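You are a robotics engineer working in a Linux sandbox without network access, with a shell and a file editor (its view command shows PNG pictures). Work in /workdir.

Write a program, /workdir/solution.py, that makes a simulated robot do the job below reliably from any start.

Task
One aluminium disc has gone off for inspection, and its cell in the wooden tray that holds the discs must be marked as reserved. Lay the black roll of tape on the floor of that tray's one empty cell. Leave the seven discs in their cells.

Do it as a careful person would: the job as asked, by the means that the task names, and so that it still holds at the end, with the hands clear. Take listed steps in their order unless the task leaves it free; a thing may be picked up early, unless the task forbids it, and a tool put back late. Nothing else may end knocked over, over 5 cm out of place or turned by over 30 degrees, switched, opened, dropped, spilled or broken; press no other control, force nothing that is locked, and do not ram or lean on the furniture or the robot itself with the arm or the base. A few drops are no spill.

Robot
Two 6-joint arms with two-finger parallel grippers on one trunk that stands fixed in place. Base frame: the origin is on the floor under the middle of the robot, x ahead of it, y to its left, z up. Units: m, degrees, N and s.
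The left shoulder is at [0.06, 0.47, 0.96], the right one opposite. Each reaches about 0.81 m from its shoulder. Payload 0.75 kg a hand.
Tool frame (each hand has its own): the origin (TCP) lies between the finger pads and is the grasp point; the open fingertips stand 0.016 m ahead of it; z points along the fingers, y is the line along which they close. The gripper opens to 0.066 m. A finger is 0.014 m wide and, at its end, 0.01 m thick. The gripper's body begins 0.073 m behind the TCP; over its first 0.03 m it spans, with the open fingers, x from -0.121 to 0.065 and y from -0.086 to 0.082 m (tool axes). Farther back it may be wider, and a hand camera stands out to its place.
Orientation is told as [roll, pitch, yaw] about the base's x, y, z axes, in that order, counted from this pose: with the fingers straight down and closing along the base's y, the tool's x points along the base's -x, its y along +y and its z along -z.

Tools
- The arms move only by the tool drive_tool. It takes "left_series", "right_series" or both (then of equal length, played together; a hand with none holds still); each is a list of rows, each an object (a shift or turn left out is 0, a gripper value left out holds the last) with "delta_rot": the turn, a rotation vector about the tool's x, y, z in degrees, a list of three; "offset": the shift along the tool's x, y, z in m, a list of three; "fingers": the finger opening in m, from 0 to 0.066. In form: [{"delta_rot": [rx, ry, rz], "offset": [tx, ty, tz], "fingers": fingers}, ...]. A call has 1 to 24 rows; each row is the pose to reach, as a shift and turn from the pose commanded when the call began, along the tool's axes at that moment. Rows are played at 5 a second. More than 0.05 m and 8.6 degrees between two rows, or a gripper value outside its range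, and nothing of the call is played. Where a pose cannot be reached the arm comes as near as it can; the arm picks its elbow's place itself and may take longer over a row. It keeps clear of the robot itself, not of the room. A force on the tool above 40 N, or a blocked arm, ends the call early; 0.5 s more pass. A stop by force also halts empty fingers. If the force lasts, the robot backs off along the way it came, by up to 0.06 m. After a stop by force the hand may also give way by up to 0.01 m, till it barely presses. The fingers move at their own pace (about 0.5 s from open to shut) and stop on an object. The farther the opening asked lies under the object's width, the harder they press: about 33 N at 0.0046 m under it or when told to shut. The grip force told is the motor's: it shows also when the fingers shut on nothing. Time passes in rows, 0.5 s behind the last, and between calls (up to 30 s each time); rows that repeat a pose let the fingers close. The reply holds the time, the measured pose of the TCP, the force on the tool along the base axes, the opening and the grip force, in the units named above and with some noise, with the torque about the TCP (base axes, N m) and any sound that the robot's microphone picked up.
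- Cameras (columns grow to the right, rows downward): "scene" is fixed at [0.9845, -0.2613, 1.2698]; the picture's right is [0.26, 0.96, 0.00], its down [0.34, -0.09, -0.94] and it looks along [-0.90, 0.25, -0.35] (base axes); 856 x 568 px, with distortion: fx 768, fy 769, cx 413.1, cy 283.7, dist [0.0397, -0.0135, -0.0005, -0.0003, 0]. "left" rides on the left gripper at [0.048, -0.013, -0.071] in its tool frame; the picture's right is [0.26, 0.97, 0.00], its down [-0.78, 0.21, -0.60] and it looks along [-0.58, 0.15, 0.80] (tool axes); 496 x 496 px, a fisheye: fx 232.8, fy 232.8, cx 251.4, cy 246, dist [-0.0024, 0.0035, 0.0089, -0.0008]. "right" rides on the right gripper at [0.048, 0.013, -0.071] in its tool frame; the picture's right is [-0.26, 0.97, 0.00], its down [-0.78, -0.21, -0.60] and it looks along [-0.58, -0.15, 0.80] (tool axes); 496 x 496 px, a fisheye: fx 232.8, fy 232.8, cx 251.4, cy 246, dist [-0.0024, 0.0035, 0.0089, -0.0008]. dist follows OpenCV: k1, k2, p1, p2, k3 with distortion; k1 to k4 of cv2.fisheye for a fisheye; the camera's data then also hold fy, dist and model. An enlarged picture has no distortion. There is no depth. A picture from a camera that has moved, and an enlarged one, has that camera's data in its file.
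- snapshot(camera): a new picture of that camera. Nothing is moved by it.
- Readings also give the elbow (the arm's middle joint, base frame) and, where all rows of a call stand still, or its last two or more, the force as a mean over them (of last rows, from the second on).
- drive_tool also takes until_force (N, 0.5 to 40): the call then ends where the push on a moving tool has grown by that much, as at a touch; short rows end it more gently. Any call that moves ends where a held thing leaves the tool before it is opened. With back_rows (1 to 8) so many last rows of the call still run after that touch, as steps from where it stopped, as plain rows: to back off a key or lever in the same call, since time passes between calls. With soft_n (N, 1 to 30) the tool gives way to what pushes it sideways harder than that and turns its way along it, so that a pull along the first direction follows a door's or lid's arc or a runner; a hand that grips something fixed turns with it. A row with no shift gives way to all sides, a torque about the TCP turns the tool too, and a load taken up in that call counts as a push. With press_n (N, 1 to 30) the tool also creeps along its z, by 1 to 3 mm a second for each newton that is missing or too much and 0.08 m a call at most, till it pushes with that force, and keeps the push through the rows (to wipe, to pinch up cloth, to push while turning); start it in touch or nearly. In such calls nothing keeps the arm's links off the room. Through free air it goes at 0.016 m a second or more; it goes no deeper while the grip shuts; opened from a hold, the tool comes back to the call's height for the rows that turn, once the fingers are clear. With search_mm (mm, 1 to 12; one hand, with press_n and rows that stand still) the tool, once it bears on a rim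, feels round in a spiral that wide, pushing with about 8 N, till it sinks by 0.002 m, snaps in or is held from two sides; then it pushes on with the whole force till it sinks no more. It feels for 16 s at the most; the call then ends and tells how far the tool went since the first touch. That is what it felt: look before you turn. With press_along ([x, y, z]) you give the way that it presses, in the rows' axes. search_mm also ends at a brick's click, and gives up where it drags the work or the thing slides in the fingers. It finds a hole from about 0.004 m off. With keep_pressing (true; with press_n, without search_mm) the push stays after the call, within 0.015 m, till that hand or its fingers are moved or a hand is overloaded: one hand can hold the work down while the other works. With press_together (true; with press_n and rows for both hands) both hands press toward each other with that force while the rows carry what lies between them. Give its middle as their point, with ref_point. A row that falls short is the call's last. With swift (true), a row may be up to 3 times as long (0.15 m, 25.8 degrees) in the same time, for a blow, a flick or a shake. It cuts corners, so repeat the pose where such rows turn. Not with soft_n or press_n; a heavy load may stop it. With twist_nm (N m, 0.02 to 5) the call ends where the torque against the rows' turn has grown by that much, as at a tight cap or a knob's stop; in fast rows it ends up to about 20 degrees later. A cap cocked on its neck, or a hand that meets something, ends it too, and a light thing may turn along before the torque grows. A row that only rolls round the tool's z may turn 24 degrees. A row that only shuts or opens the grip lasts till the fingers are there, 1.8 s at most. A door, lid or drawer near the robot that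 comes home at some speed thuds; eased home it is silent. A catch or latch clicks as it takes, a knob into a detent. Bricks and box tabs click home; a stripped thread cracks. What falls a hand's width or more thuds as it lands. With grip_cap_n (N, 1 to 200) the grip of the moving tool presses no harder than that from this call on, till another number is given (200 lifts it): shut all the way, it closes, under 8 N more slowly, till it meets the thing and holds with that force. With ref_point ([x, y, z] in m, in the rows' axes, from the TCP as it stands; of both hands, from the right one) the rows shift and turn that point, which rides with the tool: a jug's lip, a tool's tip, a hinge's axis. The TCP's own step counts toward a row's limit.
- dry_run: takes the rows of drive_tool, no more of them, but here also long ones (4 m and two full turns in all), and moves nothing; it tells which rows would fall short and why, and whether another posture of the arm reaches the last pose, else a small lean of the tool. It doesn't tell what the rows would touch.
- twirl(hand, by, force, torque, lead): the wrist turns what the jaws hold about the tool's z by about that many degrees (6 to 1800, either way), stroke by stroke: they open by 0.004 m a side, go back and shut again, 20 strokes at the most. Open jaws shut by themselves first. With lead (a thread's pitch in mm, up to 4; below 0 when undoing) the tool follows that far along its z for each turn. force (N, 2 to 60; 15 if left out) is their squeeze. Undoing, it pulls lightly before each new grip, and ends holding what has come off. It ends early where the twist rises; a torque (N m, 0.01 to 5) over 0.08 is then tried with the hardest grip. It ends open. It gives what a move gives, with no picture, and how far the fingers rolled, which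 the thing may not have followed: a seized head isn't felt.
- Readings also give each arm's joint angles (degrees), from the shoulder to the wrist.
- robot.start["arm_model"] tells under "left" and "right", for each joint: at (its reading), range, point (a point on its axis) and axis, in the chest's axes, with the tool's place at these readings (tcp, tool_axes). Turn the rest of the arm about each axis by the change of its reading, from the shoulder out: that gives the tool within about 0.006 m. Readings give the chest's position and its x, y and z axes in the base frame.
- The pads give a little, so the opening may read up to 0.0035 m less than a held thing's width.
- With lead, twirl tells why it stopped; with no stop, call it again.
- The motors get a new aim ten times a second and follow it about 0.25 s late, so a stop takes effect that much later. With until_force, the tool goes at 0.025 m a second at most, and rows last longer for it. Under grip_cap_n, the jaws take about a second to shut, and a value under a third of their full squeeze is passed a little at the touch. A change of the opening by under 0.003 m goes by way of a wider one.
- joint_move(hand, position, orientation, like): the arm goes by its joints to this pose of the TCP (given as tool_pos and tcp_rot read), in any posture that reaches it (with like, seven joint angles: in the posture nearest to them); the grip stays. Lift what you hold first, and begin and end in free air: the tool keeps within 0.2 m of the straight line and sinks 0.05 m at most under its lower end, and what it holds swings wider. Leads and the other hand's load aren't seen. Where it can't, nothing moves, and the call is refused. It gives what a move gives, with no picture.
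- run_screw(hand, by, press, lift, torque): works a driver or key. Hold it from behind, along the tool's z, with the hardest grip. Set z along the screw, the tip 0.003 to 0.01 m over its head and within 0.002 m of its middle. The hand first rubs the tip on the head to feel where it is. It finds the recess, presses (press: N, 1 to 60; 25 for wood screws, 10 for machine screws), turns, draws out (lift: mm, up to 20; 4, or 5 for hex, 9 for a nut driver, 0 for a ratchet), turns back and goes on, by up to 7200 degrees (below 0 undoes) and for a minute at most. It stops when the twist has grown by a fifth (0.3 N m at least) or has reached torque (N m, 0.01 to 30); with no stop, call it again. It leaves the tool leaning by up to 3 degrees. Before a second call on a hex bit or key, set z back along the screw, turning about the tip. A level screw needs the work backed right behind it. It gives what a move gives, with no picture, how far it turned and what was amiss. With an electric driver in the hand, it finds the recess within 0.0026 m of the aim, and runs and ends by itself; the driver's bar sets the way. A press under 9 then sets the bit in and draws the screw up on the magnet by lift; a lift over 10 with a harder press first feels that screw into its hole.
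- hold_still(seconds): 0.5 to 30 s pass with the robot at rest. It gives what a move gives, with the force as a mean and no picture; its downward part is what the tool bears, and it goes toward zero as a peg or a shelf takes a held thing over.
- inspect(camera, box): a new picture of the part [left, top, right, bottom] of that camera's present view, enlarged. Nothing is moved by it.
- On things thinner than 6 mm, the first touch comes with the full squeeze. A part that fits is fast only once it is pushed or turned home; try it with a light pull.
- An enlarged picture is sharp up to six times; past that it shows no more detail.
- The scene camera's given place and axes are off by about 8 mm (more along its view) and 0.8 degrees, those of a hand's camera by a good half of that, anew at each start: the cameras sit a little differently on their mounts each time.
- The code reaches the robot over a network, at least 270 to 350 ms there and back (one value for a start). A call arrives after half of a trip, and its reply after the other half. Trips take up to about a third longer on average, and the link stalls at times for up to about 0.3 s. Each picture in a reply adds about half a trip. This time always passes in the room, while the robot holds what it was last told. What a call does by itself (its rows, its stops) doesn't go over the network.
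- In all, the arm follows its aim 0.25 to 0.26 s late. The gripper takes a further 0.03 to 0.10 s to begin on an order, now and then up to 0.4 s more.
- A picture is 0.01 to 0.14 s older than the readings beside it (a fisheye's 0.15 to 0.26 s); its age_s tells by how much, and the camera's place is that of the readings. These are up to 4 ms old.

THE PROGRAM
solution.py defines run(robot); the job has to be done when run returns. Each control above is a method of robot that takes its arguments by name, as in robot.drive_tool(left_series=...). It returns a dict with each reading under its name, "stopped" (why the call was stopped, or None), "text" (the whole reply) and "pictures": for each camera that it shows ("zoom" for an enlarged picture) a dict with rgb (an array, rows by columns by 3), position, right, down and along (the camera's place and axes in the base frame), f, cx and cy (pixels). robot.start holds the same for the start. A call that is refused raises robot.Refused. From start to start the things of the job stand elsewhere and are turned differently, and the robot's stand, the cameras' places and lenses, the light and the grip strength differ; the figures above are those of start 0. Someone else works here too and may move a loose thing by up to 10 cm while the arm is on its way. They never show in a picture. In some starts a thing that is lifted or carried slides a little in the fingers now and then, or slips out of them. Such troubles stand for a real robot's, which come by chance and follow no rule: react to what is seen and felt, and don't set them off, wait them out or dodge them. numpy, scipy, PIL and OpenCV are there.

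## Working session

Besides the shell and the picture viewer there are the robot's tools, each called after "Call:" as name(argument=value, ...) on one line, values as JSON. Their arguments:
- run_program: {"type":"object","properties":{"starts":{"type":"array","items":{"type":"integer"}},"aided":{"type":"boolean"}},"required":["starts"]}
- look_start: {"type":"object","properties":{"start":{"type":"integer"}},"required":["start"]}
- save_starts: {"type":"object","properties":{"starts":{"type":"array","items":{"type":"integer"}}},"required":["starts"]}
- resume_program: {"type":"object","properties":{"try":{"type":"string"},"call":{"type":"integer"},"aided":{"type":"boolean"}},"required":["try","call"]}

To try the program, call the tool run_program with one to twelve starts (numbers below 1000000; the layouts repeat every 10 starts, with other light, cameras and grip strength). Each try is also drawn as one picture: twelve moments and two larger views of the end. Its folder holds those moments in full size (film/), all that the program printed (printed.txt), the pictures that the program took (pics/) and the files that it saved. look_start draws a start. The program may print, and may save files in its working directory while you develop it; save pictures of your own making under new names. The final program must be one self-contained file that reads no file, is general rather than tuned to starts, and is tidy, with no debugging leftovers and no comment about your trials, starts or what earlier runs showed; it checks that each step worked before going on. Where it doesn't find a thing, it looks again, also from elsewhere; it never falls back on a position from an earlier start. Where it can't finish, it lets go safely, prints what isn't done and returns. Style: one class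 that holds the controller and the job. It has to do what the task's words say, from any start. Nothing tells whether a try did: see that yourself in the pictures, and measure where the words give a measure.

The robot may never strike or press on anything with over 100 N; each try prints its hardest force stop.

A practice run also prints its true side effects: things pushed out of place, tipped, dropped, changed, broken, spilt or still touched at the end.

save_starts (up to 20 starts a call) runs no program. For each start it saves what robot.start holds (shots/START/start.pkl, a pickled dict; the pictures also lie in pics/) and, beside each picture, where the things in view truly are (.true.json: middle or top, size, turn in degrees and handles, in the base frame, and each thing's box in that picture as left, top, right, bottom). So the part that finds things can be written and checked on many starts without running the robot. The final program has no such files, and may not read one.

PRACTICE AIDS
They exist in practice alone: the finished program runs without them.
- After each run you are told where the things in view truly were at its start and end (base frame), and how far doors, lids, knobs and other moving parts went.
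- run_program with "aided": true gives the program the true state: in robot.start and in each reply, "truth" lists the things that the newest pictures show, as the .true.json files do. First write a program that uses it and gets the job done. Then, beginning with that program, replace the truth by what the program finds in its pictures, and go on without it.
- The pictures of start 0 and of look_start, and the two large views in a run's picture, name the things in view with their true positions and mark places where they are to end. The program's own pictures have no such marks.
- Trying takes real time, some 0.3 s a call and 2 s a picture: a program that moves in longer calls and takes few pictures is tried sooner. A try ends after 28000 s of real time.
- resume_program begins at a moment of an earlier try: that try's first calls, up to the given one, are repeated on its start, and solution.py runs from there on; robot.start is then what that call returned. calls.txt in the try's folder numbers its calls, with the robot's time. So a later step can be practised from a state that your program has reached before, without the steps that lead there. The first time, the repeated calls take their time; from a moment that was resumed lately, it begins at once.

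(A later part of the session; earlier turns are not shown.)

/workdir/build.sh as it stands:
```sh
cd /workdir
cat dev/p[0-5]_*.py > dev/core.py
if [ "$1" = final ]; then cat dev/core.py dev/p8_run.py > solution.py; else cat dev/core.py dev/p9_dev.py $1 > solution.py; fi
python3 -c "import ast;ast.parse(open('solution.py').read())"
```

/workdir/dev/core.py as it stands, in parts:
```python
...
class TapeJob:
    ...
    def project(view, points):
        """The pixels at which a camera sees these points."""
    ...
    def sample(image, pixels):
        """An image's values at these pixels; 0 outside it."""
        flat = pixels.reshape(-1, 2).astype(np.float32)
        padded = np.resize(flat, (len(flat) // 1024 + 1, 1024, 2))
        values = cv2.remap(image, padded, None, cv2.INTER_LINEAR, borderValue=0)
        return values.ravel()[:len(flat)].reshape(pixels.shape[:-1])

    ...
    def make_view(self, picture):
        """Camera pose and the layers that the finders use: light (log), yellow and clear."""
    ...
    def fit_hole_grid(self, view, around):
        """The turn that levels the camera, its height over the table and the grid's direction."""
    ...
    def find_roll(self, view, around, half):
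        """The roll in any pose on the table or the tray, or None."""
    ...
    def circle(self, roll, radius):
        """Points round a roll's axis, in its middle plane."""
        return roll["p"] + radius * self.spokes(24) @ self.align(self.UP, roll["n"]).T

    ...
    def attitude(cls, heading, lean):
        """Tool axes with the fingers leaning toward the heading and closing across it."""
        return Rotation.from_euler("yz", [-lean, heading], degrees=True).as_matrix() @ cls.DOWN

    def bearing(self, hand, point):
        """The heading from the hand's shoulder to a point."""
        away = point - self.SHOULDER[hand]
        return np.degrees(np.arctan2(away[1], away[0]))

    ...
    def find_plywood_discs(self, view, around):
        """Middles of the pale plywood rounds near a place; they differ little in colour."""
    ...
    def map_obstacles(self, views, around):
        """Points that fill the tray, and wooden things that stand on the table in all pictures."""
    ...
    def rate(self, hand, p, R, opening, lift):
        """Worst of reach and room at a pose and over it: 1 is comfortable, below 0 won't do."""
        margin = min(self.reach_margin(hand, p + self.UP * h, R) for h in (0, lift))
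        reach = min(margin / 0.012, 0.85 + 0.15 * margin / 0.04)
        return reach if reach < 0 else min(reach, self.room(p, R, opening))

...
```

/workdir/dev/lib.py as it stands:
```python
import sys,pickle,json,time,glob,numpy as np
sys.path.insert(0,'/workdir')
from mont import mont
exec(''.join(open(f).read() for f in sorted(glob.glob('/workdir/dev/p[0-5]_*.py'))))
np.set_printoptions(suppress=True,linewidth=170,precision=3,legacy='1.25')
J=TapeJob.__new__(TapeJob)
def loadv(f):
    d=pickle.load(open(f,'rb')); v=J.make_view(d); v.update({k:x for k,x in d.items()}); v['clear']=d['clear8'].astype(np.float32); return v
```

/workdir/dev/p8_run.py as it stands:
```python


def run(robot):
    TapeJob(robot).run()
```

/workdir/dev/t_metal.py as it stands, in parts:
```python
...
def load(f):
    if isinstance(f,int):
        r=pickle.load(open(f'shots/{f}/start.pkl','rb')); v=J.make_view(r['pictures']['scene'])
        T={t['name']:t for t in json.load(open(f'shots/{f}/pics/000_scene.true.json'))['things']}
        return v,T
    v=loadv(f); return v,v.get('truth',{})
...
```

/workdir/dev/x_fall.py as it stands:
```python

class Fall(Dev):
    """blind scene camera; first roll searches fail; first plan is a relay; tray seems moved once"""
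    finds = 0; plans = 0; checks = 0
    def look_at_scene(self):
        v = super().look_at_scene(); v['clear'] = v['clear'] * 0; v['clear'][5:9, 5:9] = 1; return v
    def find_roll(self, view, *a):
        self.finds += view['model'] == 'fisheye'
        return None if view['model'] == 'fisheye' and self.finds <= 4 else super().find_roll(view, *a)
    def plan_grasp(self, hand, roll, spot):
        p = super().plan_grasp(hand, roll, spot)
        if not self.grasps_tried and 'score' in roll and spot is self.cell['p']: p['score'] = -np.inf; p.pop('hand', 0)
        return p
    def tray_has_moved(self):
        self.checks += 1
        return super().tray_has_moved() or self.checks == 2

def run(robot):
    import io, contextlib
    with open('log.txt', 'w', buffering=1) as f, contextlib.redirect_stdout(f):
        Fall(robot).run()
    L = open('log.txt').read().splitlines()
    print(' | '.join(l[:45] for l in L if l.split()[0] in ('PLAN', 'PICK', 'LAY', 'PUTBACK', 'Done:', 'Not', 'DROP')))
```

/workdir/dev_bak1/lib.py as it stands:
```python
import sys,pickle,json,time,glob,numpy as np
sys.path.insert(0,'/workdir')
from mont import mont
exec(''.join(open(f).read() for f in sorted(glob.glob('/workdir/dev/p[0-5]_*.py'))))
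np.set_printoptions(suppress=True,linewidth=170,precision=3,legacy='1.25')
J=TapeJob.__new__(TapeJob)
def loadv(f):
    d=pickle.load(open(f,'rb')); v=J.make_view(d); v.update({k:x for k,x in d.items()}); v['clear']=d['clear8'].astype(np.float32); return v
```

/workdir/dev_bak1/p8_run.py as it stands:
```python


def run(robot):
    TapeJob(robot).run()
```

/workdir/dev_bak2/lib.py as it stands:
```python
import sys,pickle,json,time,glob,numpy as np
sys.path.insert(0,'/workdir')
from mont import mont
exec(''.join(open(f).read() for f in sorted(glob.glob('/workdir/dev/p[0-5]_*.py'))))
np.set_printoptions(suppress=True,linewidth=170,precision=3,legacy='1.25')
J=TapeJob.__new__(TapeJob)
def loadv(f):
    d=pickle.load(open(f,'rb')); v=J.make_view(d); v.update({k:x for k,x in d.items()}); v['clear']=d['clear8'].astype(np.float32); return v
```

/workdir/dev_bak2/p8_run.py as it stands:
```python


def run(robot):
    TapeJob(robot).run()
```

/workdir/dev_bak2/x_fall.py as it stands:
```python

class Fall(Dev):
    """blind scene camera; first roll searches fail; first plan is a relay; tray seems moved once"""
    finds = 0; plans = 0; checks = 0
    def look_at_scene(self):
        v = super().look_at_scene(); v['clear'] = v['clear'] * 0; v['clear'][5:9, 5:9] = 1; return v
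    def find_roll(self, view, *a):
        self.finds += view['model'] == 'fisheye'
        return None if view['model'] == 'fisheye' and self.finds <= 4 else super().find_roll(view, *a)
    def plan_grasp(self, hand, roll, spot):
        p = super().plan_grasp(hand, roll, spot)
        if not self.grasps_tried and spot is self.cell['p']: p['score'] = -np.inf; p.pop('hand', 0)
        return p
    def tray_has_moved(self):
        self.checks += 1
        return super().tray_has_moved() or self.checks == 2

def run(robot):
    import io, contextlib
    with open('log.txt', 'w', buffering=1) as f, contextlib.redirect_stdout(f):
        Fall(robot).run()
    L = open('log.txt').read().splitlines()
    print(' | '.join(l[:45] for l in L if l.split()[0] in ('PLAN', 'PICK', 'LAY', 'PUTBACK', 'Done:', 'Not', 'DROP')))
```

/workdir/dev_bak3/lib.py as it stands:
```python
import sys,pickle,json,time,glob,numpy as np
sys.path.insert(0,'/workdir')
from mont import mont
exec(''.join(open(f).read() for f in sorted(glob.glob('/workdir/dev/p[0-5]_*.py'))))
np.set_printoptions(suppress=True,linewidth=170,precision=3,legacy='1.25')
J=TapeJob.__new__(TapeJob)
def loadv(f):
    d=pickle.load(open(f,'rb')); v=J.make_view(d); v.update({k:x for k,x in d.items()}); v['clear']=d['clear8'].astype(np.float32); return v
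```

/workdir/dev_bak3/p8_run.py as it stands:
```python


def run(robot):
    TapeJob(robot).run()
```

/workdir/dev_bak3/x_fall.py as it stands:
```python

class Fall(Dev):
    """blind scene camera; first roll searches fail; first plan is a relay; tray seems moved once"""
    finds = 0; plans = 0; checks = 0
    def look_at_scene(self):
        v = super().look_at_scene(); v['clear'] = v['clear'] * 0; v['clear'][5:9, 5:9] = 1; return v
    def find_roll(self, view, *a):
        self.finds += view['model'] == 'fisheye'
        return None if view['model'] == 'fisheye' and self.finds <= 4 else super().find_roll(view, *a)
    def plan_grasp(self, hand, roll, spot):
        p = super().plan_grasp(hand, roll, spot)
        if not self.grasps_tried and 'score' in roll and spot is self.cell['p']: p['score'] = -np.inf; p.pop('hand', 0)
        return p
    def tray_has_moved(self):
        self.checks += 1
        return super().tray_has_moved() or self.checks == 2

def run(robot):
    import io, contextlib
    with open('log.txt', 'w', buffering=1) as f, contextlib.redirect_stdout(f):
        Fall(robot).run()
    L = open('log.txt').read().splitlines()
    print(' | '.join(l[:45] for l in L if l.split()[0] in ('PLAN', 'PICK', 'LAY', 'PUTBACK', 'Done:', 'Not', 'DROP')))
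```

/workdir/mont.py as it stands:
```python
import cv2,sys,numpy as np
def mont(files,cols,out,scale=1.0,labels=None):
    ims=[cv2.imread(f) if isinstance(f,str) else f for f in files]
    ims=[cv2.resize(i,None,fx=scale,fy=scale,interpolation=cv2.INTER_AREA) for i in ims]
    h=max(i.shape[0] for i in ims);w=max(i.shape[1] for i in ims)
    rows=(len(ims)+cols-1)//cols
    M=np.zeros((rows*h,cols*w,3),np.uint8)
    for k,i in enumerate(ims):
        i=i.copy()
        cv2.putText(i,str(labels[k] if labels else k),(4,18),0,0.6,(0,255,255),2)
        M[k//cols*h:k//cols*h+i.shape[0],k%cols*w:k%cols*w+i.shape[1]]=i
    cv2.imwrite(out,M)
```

View /workdir/m1.png

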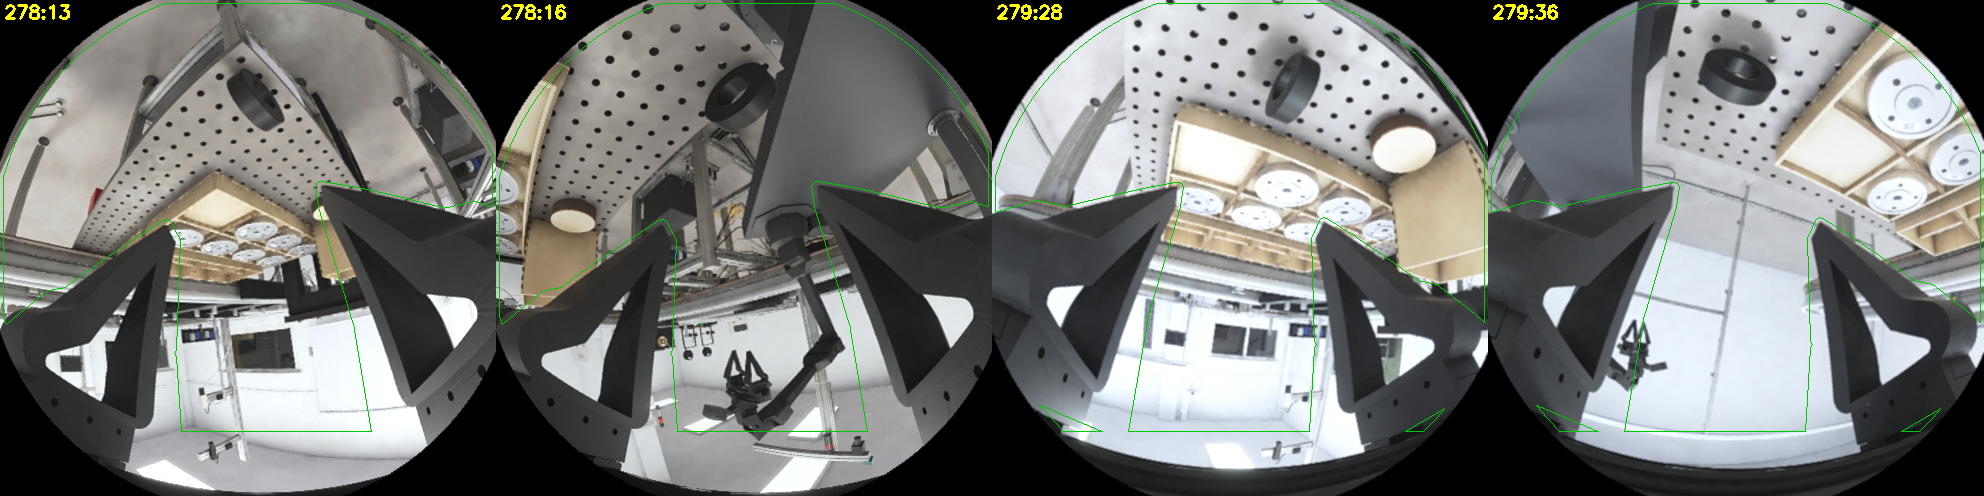

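```bash
cd /workdir; export OMP_NUM_THREADS=1; ls runs/035_start278/pics | grep scene | head -30; grep -n "^TIP" -B3 runs/035_start278/log.txt | cut -c1-160 | head -20; cat dev/t_map2.py | head -30
```

```text
000_scene.json
000_scene.png
001_scene.json
001_scene.png
010_scene.json
010_scene.png
083_scene.json
083_scene.png
098_scene.json
098_scene.png
111_scene.json
111_scene.png
152_scene.json
152_scene.png
199_scene.json
199_scene.png
225_scene.json
225_scene.png
87-LOOK v09 #73 right True tool [ 0.186 -0.096  1.112] E [0.4 1.5 0.1] dz -0.8 lens [-0.5  3.4  3.6] 0.61 TAPE [0.271, -0.049, 0.936] 90
88-FIND roll fisheye (array([ 0.268, -0.041,  0.932]), 'err', array([-2.9,  8.4, -4.1]), 'sc', 0.6, False, array([ 0.701, -0.713,  0.   ]))
89-INCELL False [211.2 136.9   3.9]
90:TIP
--
103-LOOK v13 #84 right True tool [ 0.204 -0.081  1.117] E [0.3 1.5 0.1] dz -1.2 lens [-0.5  3.4  3.6] 0.61 TAPE [0.271, -0.049, 0.936] 90
104-FIND roll fisheye (array([ 0.265, -0.042,  0.937]), 'err', array([-6.4,  6.8,  1.1]), 'sc', 0.59, False, array([ 0.696, -0.718,  0.012]))
105-INCELL False [213.  139.7   9.1]
106:TIP
--
116-LOOK v16 #93 right True tool [ 0.3   -0.096  1.101] E [-1.7 -0.4  0.1] dz 2.6 lens [-0.5  3.4  3.6] 0.61 TAPE [0.271, -0.049, 0.936] 90
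117-FIND roll fisheye (array([ 0.268, -0.044,  0.931]), 'err', array([-3.1,  4.8, -4.7]), 'sc', 0.58, False, array([ 0.704, -0.71 ,  0.015]))
118-INCELL False [208.6 139.4   3.3]
119:TIP
from lib import *
from multiprocessing import Pool
def one(a):
    f,st=a
    d=pickle.load(open(f,'rb')); n=int(f[-6:-4]); run=f[:f.rindex('/')]
    scene=J.make_view(pickle.load(open(f'shots/{st}/start.pkl','rb'))['pictures']['scene'])
    h=J.fit_hole_grid(scene,d['cell']['p']); scene.update(R=h['tilt']@scene['R'],p=np.r_[scene['p'][:2],J.TABLE+h['height']])
    J.cell=d['cell']; V=[scene]+[loadv(f'{run}/v{k:02d}.pkl') for k in (n-2,n-1)]; J.map_obstacles(V,d['roll']['p'])
    J.turn_error={h:np.eye(3) for h in J.SHOULDER}; J.lift_error={h:0 for h in J.SHOULDER}; J.grasps_tried=[]; J.hand=V[-1]['hand']
    c=J.cell['p']; o=J.obstacles.data; im=np.full((560,560,3),255,np.uint8); r0=d['roll']['p']
    disc=np.array(V[-1]['truth']['plywood disc']['centre']); A=J.turn([0,0,J.cell['yaw']])
    px=lambda p:(int(280-(p[1]-r0[1])*1800),int(280-(p[0]-r0[0])*1800))
    for p in o[np.argsort(o[:,2])]:
        h=np.clip((p[2]-.9)/.16,0,1); cv2.circle(im,px(p),3,(int(255*(1-h)),120,int(255*h)),-1)
    cv2.circle(im,px(disc),81,(0,160,0),2)
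    wall=cKDTree(o[np.abs(o[:,2]-.94)<.0005][:,:2])
    for q in J.grid(*[np.arange(-.1,.101,.02)]*2,[0]):
        p=r0+q@A.T
        dd=np.linalg.norm((p-disc)[:2])
        if not .082<dd<.125 or wall.query(p[:2])[0]<.037 or np.linalg.norm(q)>.11: continue
        pl=J.best_plan(dict(p=p,n=J.UP),c)
        t=f"{pl['hand'][0]}{int(pl['score']*10)}" if 'hand' in pl else 'X'
        cv2.putText(im,t,(px(p)[0]-10,px(p)[1]+5),0,.5,(0,0,255) if pl['score']<.1 else (0,0,0),2)
    return im,f[5:-4]
with Pool(2) as P: R=P.map(one,[('runs/018_start44/plan09.pkl',24),('runs/021_start25/plan16.pkl',25),('runs/018_start45/plan04.pkl',15),('runs/018_start43/plan10.pkl',13)],1)
mont([r[0] for r in R],4,'m1.png',.85,[r[1] for r in R])
```

```bash
cd /workdir; export OMP_NUM_THREADS=1; cat > dev/t_tmp.py <<'E'
from lib import *
from PIL import Image
def scene(run,k,cell):
    d=json.load(open(f'runs/{run}/pics/{k:03d}_scene.json')); d['rgb']=np.array(Image.open(f'runs/{run}/pics/{k:03d}_scene.png').convert('RGB'))
    s=J.make_view(d); h=J.fit_hole_grid(s,cell['p']); s.update(R=h['tilt']@s['R'],p=np.r_[s['p'][:2],J.TABLE+h['height']]); return s
J.turn_error={h:np.eye(3) for h in J.SHOULDER}; J.lift_error={h:0 for h in J.SHOULDER}
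run='035_start278'
for sk,ks in ((98,(10,13)),(111,(14,16))):
    vs=[loadv(f'runs/{run}/v{k:02d}.pkl') for k in ks]; J.cell=vs[-1]['cell']
    T=np.array(vs[-1]['truth']['insulating tape roll']['centre'])
    vs=[scene(run,sk,J.cell)]+vs
    J.map_obstacles(vs,T); P=J.obstacles.data
    near=P[np.linalg.norm(P[:,:2]-T[:2],axis=1)<.085]
    print(run,ks,T,len(near),near.min(0) if len(near) else '',near.max(0) if len(near) else '','plywood',J.find_plywood_discs(vs[-1],T))
    for v in vs:
        if len(near): px=J.project(v,near); print('  ',[np.round(np.percentile(J.sample(v[l],px),[10,50,90]),3) for l in ('clear','yellow','light')])
    roll=J.find_roll(vs[-1],T,.22); print(roll)
    top = max(J.circle(roll, J.OUTER), key=lambda point: point[2])
    axis = roll["n"] * [1, 1, 0] / np.hypot(*roll["n"][:2])
    for way in (axis,-axis):
        tips = top - 0.014 * J.UP + way * np.linspace(-0.04, 0.02, 7)[:, None]
        print([round(min(J.rate('right',p,J.attitude(J.bearing('right',top),l),0,.04) for p in (tips-J.attitude(J.bearing('right',top),l)@[0,0,J.TIP_Z])[[0,-1]]),2) for l in range(0,55,5)])
E
python3 dev/t_tmp.py
```

```text
035_start278 (10, 13) [ 0.271 -0.049  0.936] 19 [ 0.244 -0.102  0.983] [ 0.354 -0.052  1.058] plywood []
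   [array([1., 1., 1.]), array([0.077, 0.125, 0.13 ]), array([4.416, 4.902, 5.03 ])]
   [array([0., 0., 0.]), array([0.   , 0.   , 0.001]), array([0.   , 0.   , 0.419])]
   [array([1., 1., 1.]), array([0.057, 0.097, 0.117]), array([4.825, 4.995, 5.459])]
NoneTraceback (most recent call last):
  File "/workdir/dev/t_tmp.py", line 18, in <module>
    top = max(J.circle(roll, J.OUTER), key=lambda point: point[2])
              ~~~~~~~~^^^^^^^^^^^^^^^
  File "<string>", line 423, in circle
TypeError: 'NoneType' object is not subscriptable
```

```bash
cd /workdir; sh build.sh dev/x_rim.py
```

```text
(no output)
```

Call:
run_program(starts=[278,279,288,289], aided=true)

```text
start 278: the program ran to its end; ended at 300 s after 177 calls; force stops 0; side effects: none; picture: runs/036_start278/film.png
truly, at the start (base frame, m): insulating tape roll middle [0.269, -0.055, 0.909], turned 54.0 degrees; disc tray cell 1 top [0.518, -0.092, 0.928], turned -45.0 degrees; plywood disc middle [0.558, 0.162, 0.912], turned -45.0 degrees; aluminium disc middle [0.601, -0.175, 0.937], turned -45.0 degrees; aluminium disc middle [0.599, -0.011, 0.937], turned -5.0 degrees; aluminium disc middle [0.68, 0.071, 0.937], turned 35.0 degrees; aluminium disc middle [0.682, -0.094, 0.937], turned -5.0 degrees; disc tray middle [0.682, -0.011, 0.92], turned -45.0 degrees
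truly, at the end (base frame, m): insulating tape roll middle [0.52, -0.093, 0.937], turned 145.0 degrees; disc tray cell 1 top [0.518, -0.092, 0.928], turned -45.0 degrees
PLAN ('right', 'sc', 0.98, 'lean', 45.0, 'sid | PICK True 0.0186 | DROP rim 0.32909819673534785 135 -90 | TIP | PLAN ('right', 'sc', 0.89, 'lean', 20.0, 'sid | PICK True 0.0183 | LAY True 0.0182 | Done: the roll of tape lies on the floor of t

start 279: the program ran to its end; ended at 320 s after 203 calls; force stops 0; side effects: none; picture: runs/036_start279/film.png
truly, at the start (base frame, m): insulating tape roll middle [0.327, 0.239, 0.909], turned -58.0 degrees; disc tray cell 1 top [0.481, 0.253, 0.928], turned 0.0 degrees; plywood disc middle [0.33, 0.461, 0.912], turned 0.0 degrees; aluminium disc middle [0.481, 0.368, 0.937], turned 40.0 degrees; plywood box middle [0.335, 0.611, 0.975], turned 0.0 degrees; aluminium disc middle [0.481, 0.483, 0.937], turned 80.0 degrees; disc tray middle [0.54, 0.426, 0.92], turned 0.0 degrees; aluminium disc middle [0.481, 0.598, 0.937], turned 120.0 degrees; aluminium disc middle [0.599, 0.368, 0.937], turned 40.0 degrees; aluminium disc middle [0.599, 0.483, 0.937], turned 80.0 degrees; aluminium disc middle [0.599, 0.253, 0.937], turned 0.0 degrees
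truly, at the end (base frame, m): insulating tape roll middle [0.486, 0.252, 0.937], turned -48.0 degrees; disc tray cell 1 top [0.481, 0.253, 0.928], turned 0.0 degrees; plywood disc middle [0.33, 0.461, 0.912], turned 0.0 degrees; aluminium disc middle [0.481, 0.368, 0.937], turned 40.0 degrees; plywood box middle [0.335, 0.611, 0.975], turned 0.0 degrees; aluminium disc middle [0.481, 0.483, 0.937], turned 80.0 degrees; disc tray middle [0.54, 0.426, 0.92], turned 0.0 degrees; aluminium disc middle [0.481, 0.598, 0.937], turned 120.0 degrees; aluminium disc middle [0.599, 0.368, 0.937], turned 40.0 degrees; aluminium disc middle [0.599, 0.483, 0.937], turned 80.0 degrees; aluminium disc middle [0.599, 0.253, 0.937], turned 0.0 degrees
PLAN ('left', 'sc', 0.9, 'lean', 45.0, 'side' | PICK False 0.0401 | PLAN ('left', 'sc', 0.93, 'lean', 45.0, 'side | PICK True 0.0193 | DROP rim 0.3751657973417868 -45 -90 | PLAN ('left', 'sc', 0.98, 'lean', -0.0, 'side | PICK True 0.0176 | LAY True 0.0177 | Done: the roll of tape lies on the floor of t

start 288: the program ran to its end; ended at 508 s after 302 calls; force stops 0; side effects: none; picture: runs/036_start288/film.png
truly, at the start (base frame, m): insulating tape roll middle [0.269, -0.055, 0.909], turned 54.0 degrees; disc tray cell 1 top [0.518, -0.092, 0.928], turned -45.0 degrees; plywood disc middle [0.558, 0.162, 0.912], turned -45.0 degrees; aluminium disc middle [0.601, -0.175, 0.937], turned -45.0 degrees; aluminium disc middle [0.599, -0.011, 0.937], turned -5.0 degrees; aluminium disc middle [0.68, 0.071, 0.937], turned 35.0 degrees; aluminium disc middle [0.682, -0.094, 0.937], turned -5.0 degrees; plywood box middle [0.668, 0.264, 0.975], turned -45.0 degrees
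truly, at the end (base frame, m): insulating tape roll middle [0.517, -0.095, 0.937], turned 147.0 degrees; disc tray cell 1 top [0.518, -0.092, 0.928], turned -45.0 degrees
PLAN ('right', 'sc', 0.98, 'lean', 45.0, 'sid | PICK True 0.0187 | PLAN ('right', 'sc', 0.98, 'lean', 45.0, 'sid | PICK False 0.0401 | PLAN ('right', 'sc', 0.93, 'lean', 45.0, 'sid | PICK True 0.0191 | PLAN ('right', 'sc', 0.93, 'lean', 45.0, 'sid | PICK True 0.0194 | DROP rim 0.01317682080200086 120 -90 | TIP | PLAN ('right', 'sc', 0.89, 'lean', 20.0, 'sid | PICK True 0.0183 | LAY False 0.0001 | PLAN ('right', 'sc', 0.89, 'lean', 20.0, 'sid | PICK True 0.0179 | LAY True 0.0175 | Done: the roll of tape lies on the floor of t

start 289: the program ran to its end; ended at 319 s after 182 calls; force stops 0; side effects: none; picture: runs/036_start289/film.png
truly, at the start (base frame, m): insulating tape roll middle [0.327, 0.239, 0.909], turned -58.0 degrees; disc tray cell 1 top [0.481, 0.253, 0.928], turned 0.0 degrees; plywood disc middle [0.33, 0.461, 0.912], turned 0.0 degrees; aluminium disc middle [0.481, 0.368, 0.937], turned 40.0 degrees; plywood box middle [0.335, 0.611, 0.975], turned 0.0 degrees; aluminium disc middle [0.481, 0.483, 0.937], turned 80.0 degrees; disc tray middle [0.54, 0.426, 0.92], turned 0.0 degrees; aluminium disc middle [0.481, 0.598, 0.937], turned 120.0 degrees; aluminium disc middle [0.599, 0.368, 0.937], turned 40.0 degrees; aluminium disc middle [0.599, 0.483, 0.937], turned 80.0 degrees; aluminium disc middle [0.599, 0.253, 0.937], turned 0.0 degrees; aluminium disc middle [0.599, 0.598, 0.937], turned 120.0 degrees
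truly, at the end (base frame, m): insulating tape roll middle [0.484, 0.251, 0.937], turned -99.0 degrees; disc tray cell 1 top [0.481, 0.253, 0.928], turned 0.0 degrees; plywood disc middle [0.33, 0.461, 0.912], turned 0.0 degrees; aluminium disc middle [0.481, 0.368, 0.937], turned 40.0 degrees; plywood box middle [0.335, 0.611, 0.975], turned 0.0 degrees; aluminium disc middle [0.481, 0.483, 0.937], turned 80.0 degrees; disc tray middle [0.54, 0.426, 0.92], turned 0.0 degrees; aluminium disc middle [0.481, 0.598, 0.937], turned 120.0 degrees; aluminium disc middle [0.599, 0.368, 0.937], turned 40.0 degrees; aluminium disc middle [0.599, 0.483, 0.937], turned 80.0 degrees; aluminium disc middle [0.599, 0.253, 0.937], turned 0.0 degrees
PLAN ('left', 'sc', 0.95, 'lean', 45.0, 'side | PICK True 0.0188 | DROP rim 0.2668637975445207 -75 -90 | TIP | PLAN ('left', 'sc', 0.98, 'lean', -0.0, 'side | PICK False 0.0402 | PLAN ('left', 'sc', 0.98, 'lean', -0.0, 'side | PICK True 0.0178 | LAY True 0.0177 | Done: the roll of tape lies on the floor of t
```

```bash
cd /workdir; sh build.sh dev/x_fall.py
```

```text
(no output)
```

Call:
run_program(starts=[280,282,285,286,299], aided=true)

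```text
start 280: the program ran to its end; ended at 347 s after 212 calls; force stops 0; side effects: none; picture: runs/037_start280/film.png
truly, at the start (base frame, m): insulating tape roll middle [0.355, -0.042, 0.909], turned 111.0 degrees; disc tray cell 1 top [0.471, -0.139, 0.928], turned -45.0 degrees; plywood disc middle [0.511, 0.115, 0.912], turned -45.0 degrees; aluminium disc middle [0.552, -0.057, 0.937], turned -5.0 degrees; aluminium disc middle [0.554, -0.222, 0.937], turned -45.0 degrees; aluminium disc middle [0.634, 0.024, 0.937], turned 35.0 degrees; aluminium disc middle [0.636, -0.141, 0.937], turned -5.0 degrees; disc tray middle [0.635, -0.058, 0.92], turned -45.0 degrees; plywood box middle [0.621, 0.218, 0.975], turned -45.0 degrees
truly, at the end (base frame, m): insulating tape roll middle [0.474, -0.142, 0.937], turned 102.0 degrees; disc tray cell 1 top [0.471, -0.139, 0.928], turned -45.0 degrees; aluminium disc middle [0.554, -0.222, 0.937], turned -45.0 degrees
PLAN ('right', 'sc', 0.9, 'lean', 25.0, 'side | PICK True 0.0186 | LAY True 0.0185 | PLAN ('right', 'sc', 0.87, 'lean', 25.0, 'sid | PICK True 0.0185 | LAY False 0.0184 | PUTBACK | PLAN ('right', 'sc', 0.86, 'lean', 25.0, 'sid | PICK True 0.0186 | LAY True 0.0185 | Done: the roll of tape lies on the floor of t

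start 282: the program ran to its end; ended at 357 s after 218 calls; force stops 0; side effects: none; picture: runs/037_start282/film.png
truly, at the start (base frame, m): insulating tape roll middle [0.355, -0.003, 0.909], turned -44.0 degrees; disc tray cell 1 top [0.475, -0.134, 0.928], turned -45.0 degrees; plywood disc middle [0.515, 0.12, 0.912], turned -45.0 degrees; aluminium disc middle [0.559, -0.218, 0.937], turned -45.0 degrees; aluminium disc middle [0.556, -0.053, 0.937], turned -5.0 degrees; aluminium disc middle [0.638, 0.028, 0.937], turned 35.0 degrees; plywood box middle [0.625, 0.222, 0.975], turned -45.0 degrees; aluminium disc middle [0.64, -0.136, 0.937], turned -5.0 degrees; disc tray middle [0.639, -0.054, 0.92], turned -45.0 degrees
truly, at the end (base frame, m): insulating tape roll middle [0.475, -0.142, 0.937], turned -46.0 degrees; disc tray cell 1 top [0.475, -0.134, 0.928], turned -45.0 degrees; aluminium disc middle [0.559, -0.218, 0.937], turned -45.0 degrees
PLAN ('right', 'sc', 0.9, 'lean', 20.0, 'side | PICK True 0.0186 | LAY True 0.0186 | PLAN ('right', 'sc', 0.87, 'lean', 20.0, 'sid | PICK True 0.0178 | LAY False 0.0178 | PUTBACK | PLAN ('right', 'sc', 0.82, 'lean', 30.0, 'sid | PICK True 0.019 | LAY True 0.0189 | Done: the roll of tape lies on the floor of t

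start 285: the program ran to its end; ended at 345 s after 202 calls; force stops 0; side effects: none; picture: runs/037_start285/film.png
truly, at the start (base frame, m): insulating tape roll middle [0.546, 0.13, 0.909], turned 1.0 degrees; disc tray cell 1 top [0.606, -0.004, 0.928], turned -45.0 degrees
truly, at the end (base frame, m): insulating tape roll middle [0.6, -0.002, 0.937], turned -12.0 degrees; disc tray cell 1 top [0.606, -0.004, 0.928], turned -45.0 degrees
PLAN ('left', 'sc', 0.9, 'lean', 25.0, 'side' | PICK True 0.0183 | LAY True 0.0187 | PLAN ('left', 'sc', 0.52, 'lean', 50.0, 'side | PICK True 0.0201 | LAY False 0.02 | PUTBACK | PLAN ('left', 'sc', 0.54, 'lean', 50.0, 'side | PICK True 0.0199 | LAY True 0.0198 | Done: the roll of tape lies on the floor of t

start 286: the program ran to its end; ended at 181 s after 103 calls; force stops 0; side effects: none; picture: runs/037_start286/film.png
truly, at the start (base frame, m): insulating tape roll middle [0.477, -0.218, 0.909], turned 128.0 degrees; disc tray cell 1 top [0.566, -0.114, 0.928], turned -45.0 degrees; aluminium disc middle [0.65, -0.197, 0.937], turned -45.0 degrees; plywood box middle [0.716, 0.243, 0.975], turned -45.0 degrees; aluminium disc middle [0.648, -0.033, 0.937], turned -5.0 degrees; aluminium disc middle [0.731, -0.116, 0.937], turned -5.0 degrees; plywood disc middle [0.607, 0.14, 0.912], turned -45.0 degrees
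truly, at the end (base frame, m): insulating tape roll middle [0.564, -0.121, 0.937], turned 103.0 degrees; disc tray cell 1 top [0.566, -0.114, 0.928], turned -45.0 degrees
PLAN ('right', 'sc', 1.0, 'lean', -0.0, 'side | PICK False 0.0397 | PLAN ('right', 'sc', 0.86, 'lean', 30.0, 'sid | PICK True 0.0188 | LAY True 0.0189 | Done: the roll of tape lies on the floor of t

start 299: the program ran to its end; ended at 332 s after 205 calls; force stops 0; side effects: none; picture: runs/037_start299/film.png
truly, at the start (base frame, m): insulating tape roll middle [0.327, 0.239, 0.909], turned -58.0 degrees; disc tray cell 1 top [0.481, 0.253, 0.928], turned 0.0 degrees; plywood disc middle [0.33, 0.461, 0.912], turned 0.0 degrees; aluminium disc middle [0.481, 0.368, 0.937], turned 40.0 degrees; aluminium disc middle [0.481, 0.483, 0.937], turned 80.0 degrees; plywood box middle [0.335, 0.611, 0.975], turned 0.0 degrees; disc tray middle [0.54, 0.426, 0.92], turned 0.0 degrees; aluminium disc middle [0.481, 0.598, 0.937], turned 120.0 degrees; aluminium disc middle [0.599, 0.368, 0.937], turned 40.0 degrees; aluminium disc middle [0.599, 0.483, 0.937], turned 80.0 degrees; aluminium disc middle [0.599, 0.253, 0.937], turned 0.0 degrees; aluminium disc middle [0.599, 0.598, 0.937], turned 120.0 degrees
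truly, at the end (base frame, m): insulating tape roll middle [0.483, 0.251, 0.937], turned -56.0 degrees; disc tray cell 1 top [0.481, 0.253, 0.928], turned 0.0 degrees; plywood disc middle [0.33, 0.461, 0.912], turned 0.0 degrees; aluminium disc middle [0.481, 0.368, 0.937], turned 40.0 degrees; plywood box middle [0.335, 0.611, 0.975], turned 0.0 degrees; aluminium disc middle [0.481, 0.483, 0.937], turned 80.0 degrees; disc tray middle [0.54, 0.426, 0.92], turned 0.0 degrees; aluminium disc middle [0.481, 0.598, 0.937], turned 120.0 degrees; aluminium disc middle [0.599, 0.368, 0.937], turned 40.0 degrees; aluminium disc middle [0.599, 0.483, 0.937], turned 80.0 degrees; aluminium disc middle [0.599, 0.253, 0.937], turned 0.0 degrees
PLAN ('left', 'sc', 1.0, 'lean', -0.0, 'side' | PICK True 0.0167 | LAY True 0.0166 | PLAN ('left', 'sc', 0.98, 'lean', -0.0, 'side | PICK True 0.0174 | LAY False 0.0169 | PUTBACK | PLAN ('left', 'sc', 0.98, 'lean', -0.0, 'side | PICK True 0.0167 | LAY True 0.0168 | Done: the roll of tape lies on the floor of t
```

```bash
cd /workdir; sh build.sh
```

```text
(no output)
```

Call:
run_program(starts=[300,301,302,303,304,305,306,307,308,309,314,315], aided=true)

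```text
start 300: the program ran to its end; ended at 146 s after 83 calls; force stops 0; side effects: none; picture: runs/038_start300/film.png
truly, at the start (base frame, m): insulating tape roll middle [0.355, -0.042, 0.909], turned 111.0 degrees; disc tray cell 1 top [0.471, -0.138, 0.928], turned -45.0 degrees; plywood disc middle [0.511, 0.115, 0.912], turned -45.0 degrees; aluminium disc middle [0.552, -0.057, 0.937], turned -5.0 degrees; aluminium disc middle [0.554, -0.222, 0.937], turned -45.0 degrees; plywood box middle [0.621, 0.218, 0.975], turned -45.0 degrees; aluminium disc middle [0.634, 0.024, 0.937], turned 35.0 degrees; disc tray middle [0.635, -0.058, 0.92], turned -45.0 degrees; aluminium disc middle [0.636, -0.14, 0.937], turned -5.0 degrees
truly, at the end (base frame, m): insulating tape roll middle [0.473, -0.142, 0.937], turned 49.0 degrees; disc tray cell 1 top [0.471, -0.138, 0.928], turned -45.0 degrees; aluminium disc middle [0.554, -0.222, 0.937], turned -45.0 degrees; plywood box middle [0.621, 0.218, 0.975], turned -45.0 degrees; plywood disc middle [0.511, 0.115, 0.912], turned -45.0 degrees
PLAN ('right', 'sc', 0.97, 'lean', -0.0, 'side', 1.0, 'swing | PICK False 0.0399 | PLAN ('right', 'sc', 0.89, 'lean', 15.0, 'side', -1.0, 'swin | PICK True 0.0182 | LAY True 0.0182 | Done: the roll of tape lies on the floor of the empty cell.

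start 301: the program ran to its end; ended at 173 s after 104 calls; force stops 0; side effects: none; picture: runs/038_start301/film.png
truly, at the start (base frame, m): insulating tape roll middle [0.399, 0.071, 0.909], turned -53.0 degrees; disc tray cell 1 top [0.555, -0.054, 0.928], turned -45.0 degrees; plywood disc middle [0.595, 0.2, 0.912], turned -45.0 degrees; aluminium disc middle [0.639, -0.138, 0.937], turned -45.0 degrees; aluminium disc middle [0.636, 0.027, 0.937], turned -5.0 degrees
truly, at the end (base frame, m): insulating tape roll middle [0.552, -0.053, 0.937], turned -107.0 degrees; disc tray cell 1 top [0.555, -0.054, 0.928], turned -45.0 degrees
PLAN ('right', 'sc', 0.83, 'lean', 35.0, 'side', 1.0, 'swing | PICK True 0.0191 | LAY False 0.0001 | PLAN ('right', 'sc', 0.83, 'lean', 35.0, 'side', 1.0, 'swing | PICK True 0.0197 | LAY True 0.0194 | Done: the roll of tape lies on the floor of the empty cell.

start 302: the program ran to its end; ended at 122 s after 72 calls; force stops 0; side effects: none; picture: runs/038_start302/film.png
truly, at the start (base frame, m): insulating tape roll middle [0.355, -0.003, 0.909], turned -44.0 degrees; disc tray cell 1 top [0.475, -0.134, 0.928], turned -45.0 degrees; plywood disc middle [0.515, 0.12, 0.912], turned -45.0 degrees; aluminium disc middle [0.559, -0.218, 0.937], turned -45.0 degrees; aluminium disc middle [0.556, -0.053, 0.937], turned -5.0 degrees; aluminium disc middle [0.638, 0.028, 0.937], turned 35.0 degrees; aluminium disc middle [0.64, -0.136, 0.937], turned -5.0 degrees; plywood box middle [0.625, 0.222, 0.975], turned -45.0 degrees; disc tray middle [0.639, -0.054, 0.92], turned -45.0 degrees
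truly, at the end (base frame, m): insulating tape roll middle [0.479, -0.137, 0.937], turned -14.0 degrees; disc tray cell 1 top [0.475, -0.134, 0.928], turned -45.0 degrees; aluminium disc middle [0.559, -0.218, 0.937], turned -45.0 degrees; plywood box middle [0.625, 0.222, 0.975], turned -45.0 degrees
PLAN ('right', 'sc', 0.93, 'lean', 10.0, 'side', -1.0, 'swin | PICK True 0.0179 | LAY True 0.0176 | Done: the roll of tape lies on the floor of the empty cell.

start 303: the program ran to its end; ended at 122 s after 70 calls; force stops 0; side effects: none; picture: runs/038_start303/film.png
truly, at the start (base frame, m): insulating tape roll middle [0.383, -0.001, 0.909], turned -101.0 degrees; disc tray cell 1 top [0.516, -0.093, 0.928], turned -45.0 degrees; plywood disc middle [0.556, 0.161, 0.912], turned -45.0 degrees; aluminium disc middle [0.598, -0.012, 0.937], turned -5.0 degrees; aluminium disc middle [0.6, -0.177, 0.937], turned -45.0 degrees; aluminium disc middle [0.679, 0.07, 0.937], turned 35.0 degrees
truly, at the end (base frame, m): insulating tape roll middle [0.518, -0.098, 0.937], turned -150.0 degrees; disc tray cell 1 top [0.516, -0.093, 0.928], turned -45.0 degrees
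PLAN ('right', 'sc', 0.9, 'lean', 15.0, 'side', 1.0, 'swing' | PICK True 0.0183 | LAY True 0.018 | Done: the roll of tape lies on the floor of the empty cell.

start 304: the program ran to its end; ended at 107 s after 62 calls; force stops 0; side effects: none; picture: runs/038_start304/film.png
truly, at the start (base frame, m): insulating tape roll middle [0.482, 0.055, 0.909], turned 98.0 degrees; disc tray cell 1 top [0.544, -0.066, 0.928], turned -45.0 degrees; plywood disc middle [0.584, 0.188, 0.912], turned -45.0 degrees; aluminium disc middle [0.625, 0.016, 0.937], turned -5.0 degrees; aluminium disc middle [0.627, -0.149, 0.937], turned -45.0 degrees; plywood box middle [0.694, 0.291, 0.975], turned -45.0 degrees; aluminium disc middle [0.706, 0.097, 0.937], turned 35.0 degrees
truly, at the end (base frame, m): insulating tape roll middle [0.54, -0.063, 0.937], turned 115.0 degrees; disc tray cell 1 top [0.544, -0.066, 0.928], turned -45.0 degrees
PLAN ('right', 'sc', 0.67, 'lean', 40.0, 'side', 1.0, 'swing | PICK True 0.0206 | LAY True 0.0206 | Done: the roll of tape lies on the floor of the empty cell.

start 305: the program ran to its end; ended at 338 s after 199 calls; force stops 0; side effects: none; picture: runs/038_start305/film.png
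truly, at the start (base frame, m): insulating tape roll middle [0.546, 0.13, 0.909], turned 1.0 degrees; disc tray cell 1 top [0.606, -0.004, 0.928], turned -45.0 degrees; plywood disc middle [0.646, 0.25, 0.912], turned -45.0 degrees; aluminium disc middle [0.689, -0.087, 0.937], turned -45.0 degrees; aluminium disc middle [0.687, 0.078, 0.937], turned -5.0 degrees
truly, at the end (base frame, m): insulating tape roll middle [0.611, 0.001, 0.937], turned 38.0 degrees; disc tray cell 1 top [0.606, -0.004, 0.928], turned -45.0 degrees
PLAN ('left', 'sc', 0.52, 'lean', 50.0, 'side', -1.0, 'swing | PICK True 0.0198 | LAY False 0.0 | PLAN ('left', 'sc', 0.51, 'lean', 50.0, 'side', -1.0, 'swing | PICK True 0.0206 | LAY False 0.0 | PLAN ('left', 'sc', 0.03, 'lean', 55.0, 'side', 1.0, 'swing' | PICK True 0.0221 | LAY True 0.0218 | PLAN ('left', 'sc', 0.49, 'lean', 50.0, 'side', 1.0, 'swing' | PICK True 0.0211 | LAY True 0.0192 | Done: the roll of tape lies on the floor of the empty cell.

start 306: the program ran to its end; ended at 108 s after 66 calls; force stops 0; side effects: none; picture: runs/038_start306/film.png
truly, at the start (base frame, m): insulating tape roll middle [0.477, -0.218, 0.909], turned 128.0 degrees; disc tray cell 1 top [0.566, -0.114, 0.928], turned -45.0 degrees; aluminium disc middle [0.65, -0.197, 0.937], turned -45.0 degrees
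truly, at the end (base frame, m): insulating tape roll middle [0.566, -0.117, 0.937], turned 116.0 degrees; disc tray cell 1 top [0.566, -0.114, 0.928], turned -45.0 degrees
PLAN ('right', 'sc', 0.86, 'lean', 30.0, 'side', 1.0, 'swing | PICK True 0.019 | LAY True 0.0187 | Done: the roll of tape lies on the floor of the empty cell.

start 307: the program ran to its end; ended at 175 s after 104 calls; force stops 0; side effects: none; picture: runs/038_start307/film.png
truly, at the start (base frame, m): insulating tape roll middle [0.426, -0.005, 0.909], turned -45.0 degrees; disc tray cell 1 top [0.559, -0.121, 0.928], turned -45.0 degrees; plywood disc middle [0.6, 0.133, 0.912], turned -45.0 degrees; aluminium disc middle [0.643, -0.204, 0.937], turned -45.0 degrees; aluminium disc middle [0.641, -0.04, 0.937], turned -5.0 degrees
truly, at the end (base frame, m): insulating tape roll middle [0.561, -0.127, 0.937], turned -83.0 degrees; disc tray cell 1 top [0.559, -0.121, 0.928], turned -45.0 degrees
PLAN ('right', 'sc', 0.88, 'lean', 25.0, 'side', 1.0, 'swing | PICK True 0.018 | LAY False 0.0001 | PLAN ('right', 'sc', 0.87, 'lean', 25.0, 'side', 1.0, 'swing | PICK True 0.0181 | LAY True 0.0181 | Done: the roll of tape lies on the floor of the empty cell.

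start 308: the program ran to its end; ended at 124 s after 75 calls; force stops 0; side effects: none; picture: runs/038_start308/film.png
truly, at the start (base frame, m): insulating tape roll middle [0.269, -0.055, 0.909], turned 54.0 degrees; disc tray cell 1 top [0.518, -0.092, 0.928], turned -45.0 degrees; aluminium disc middle [0.601, -0.175, 0.937], turned -45.0 degrees; plywood disc middle [0.558, 0.162, 0.912], turned -45.0 degrees; aluminium disc middle [0.599, -0.011, 0.937], turned -5.0 degrees; aluminium disc middle [0.68, 0.071, 0.937], turned 35.0 degrees; aluminium disc middle [0.682, -0.094, 0.937], turned -5.0 degrees; disc tray middle [0.682, -0.011, 0.92], turned -45.0 degrees
truly, at the end (base frame, m): insulating tape roll middle [0.518, -0.092, 0.937], turned 78.0 degrees; disc tray cell 1 top [0.518, -0.092, 0.928], turned -45.0 degrees
PLAN ('right', 'sc', 0.89, 'lean', 20.0, 'side', -1.0, 'swin | PICK True 0.0188 | LAY True 0.0185 | Done: the roll of tape lies on the floor of the empty cell.

start 309: the program ran to its end; ended at 108 s after 66 calls; force stops 0; side effects: none; picture: runs/038_start309/film.png
truly, at the start (base frame, m): insulating tape roll middle [0.327, 0.239, 0.909], turned -58.0 degrees; disc tray cell 1 top [0.481, 0.253, 0.928], turned 0.0 degrees; plywood disc middle [0.33, 0.461, 0.912], turned 0.0 degrees; aluminium disc middle [0.481, 0.368, 0.937], turned 40.0 degrees; aluminium disc middle [0.481, 0.483, 0.937], turned 80.0 degrees; plywood box middle [0.335, 0.611, 0.975], turned 0.0 degrees; disc tray middle [0.54, 0.426, 0.92], turned 0.0 degrees; aluminium disc middle [0.599, 0.253, 0.937], turned 0.0 degrees; aluminium disc middle [0.599, 0.368, 0.937], turned 40.0 degrees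; aluminium disc middle [0.599, 0.483, 0.937], turned 80.0 degrees
truly, at the end (base frame, m): insulating tape roll middle [0.484, 0.249, 0.937], turned -55.0 degrees; disc tray cell 1 top [0.481, 0.253, 0.928], turned 0.0 degrees; plywood disc middle [0.33, 0.461, 0.912], turned 0.0 degrees; aluminium disc middle [0.481, 0.368, 0.937], turned 40.0 degrees; plywood box middle [0.335, 0.611, 0.975], turned 0.0 degrees; aluminium disc middle [0.481, 0.483, 0.937], turned 80.0 degrees; disc tray middle [0.54, 0.426, 0.92], turned 0.0 degrees; aluminium disc middle [0.481, 0.598, 0.937], turned 120.0 degrees; aluminium disc middle [0.599, 0.368, 0.937], turned 40.0 degrees; aluminium disc middle [0.599, 0.483, 0.937], turned 80.0 degrees; aluminium disc middle [0.599, 0.253, 0.937], turned 0.0 degrees
PLAN ('left', 'sc', 0.98, 'lean', -0.0, 'side', -1.0, 'swing | PICK True 0.0172 | LAY True 0.0171 | Done: the roll of tape lies on the floor of the empty cell.

start 314: the program ran to its end; ended at 174 s after 97 calls; force stops 0; side effects: none; picture: runs/038_start314/film.png
truly, at the start (base frame, m): insulating tape roll middle [0.482, 0.055, 0.909], turned 98.0 degrees; disc tray cell 1 top [0.544, -0.066, 0.928], turned -45.0 degrees; plywood disc middle [0.584, 0.188, 0.912], turned -45.0 degrees; aluminium disc middle [0.627, -0.149, 0.937], turned -45.0 degrees; aluminium disc middle [0.625, 0.016, 0.937], turned -5.0 degrees
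truly, at the end (base frame, m): insulating tape roll middle [0.541, -0.066, 0.937], turned 66.0 degrees; disc tray cell 1 top [0.544, -0.066, 0.928], turned -45.0 degrees
PLAN ('right', 'sc', 0.67, 'lean', 40.0, 'side', 1.0, 'swing | PICK True 0.0186 | LAY False 0.0003 | PLAN ('left', 'sc', 0.48, 'lean', 45.0, 'side', -1.0, 'swing | PLAN ('left', 'sc', 0.54, 'lean', 45.0, 'side', 1.0, 'swing' | PICK True 0.0193 | LAY True 0.0188 | Done: the roll of tape lies on the floor of the empty cell.

start 315: the program ran to its end; ended at 110 s after 63 calls; force stops 0; side effects: none; picture: runs/038_start315/film.png
truly, at the start (base frame, m): insulating tape roll middle [0.546, 0.13, 0.909], turned 1.0 degrees; disc tray cell 1 top [0.606, -0.004, 0.928], turned -45.0 degrees; plywood disc middle [0.646, 0.25, 0.912], turned -45.0 degrees; aluminium disc middle [0.687, 0.078, 0.937], turned -5.0 degrees; aluminium disc middle [0.689, -0.087, 0.937], turned -45.0 degrees
truly, at the end (base frame, m): insulating tape roll middle [0.604, -0.007, 0.937], turned -4.0 degrees; disc tray cell 1 top [0.606, -0.004, 0.928], turned -45.0 degrees
PLAN ('left', 'sc', 0.5, 'lean', 45.0, 'side', -1.0, 'swing' | PICK True 0.0194 | LAY True 0.0193 | Done: the roll of tape lies on the floor of the empty cell.
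```

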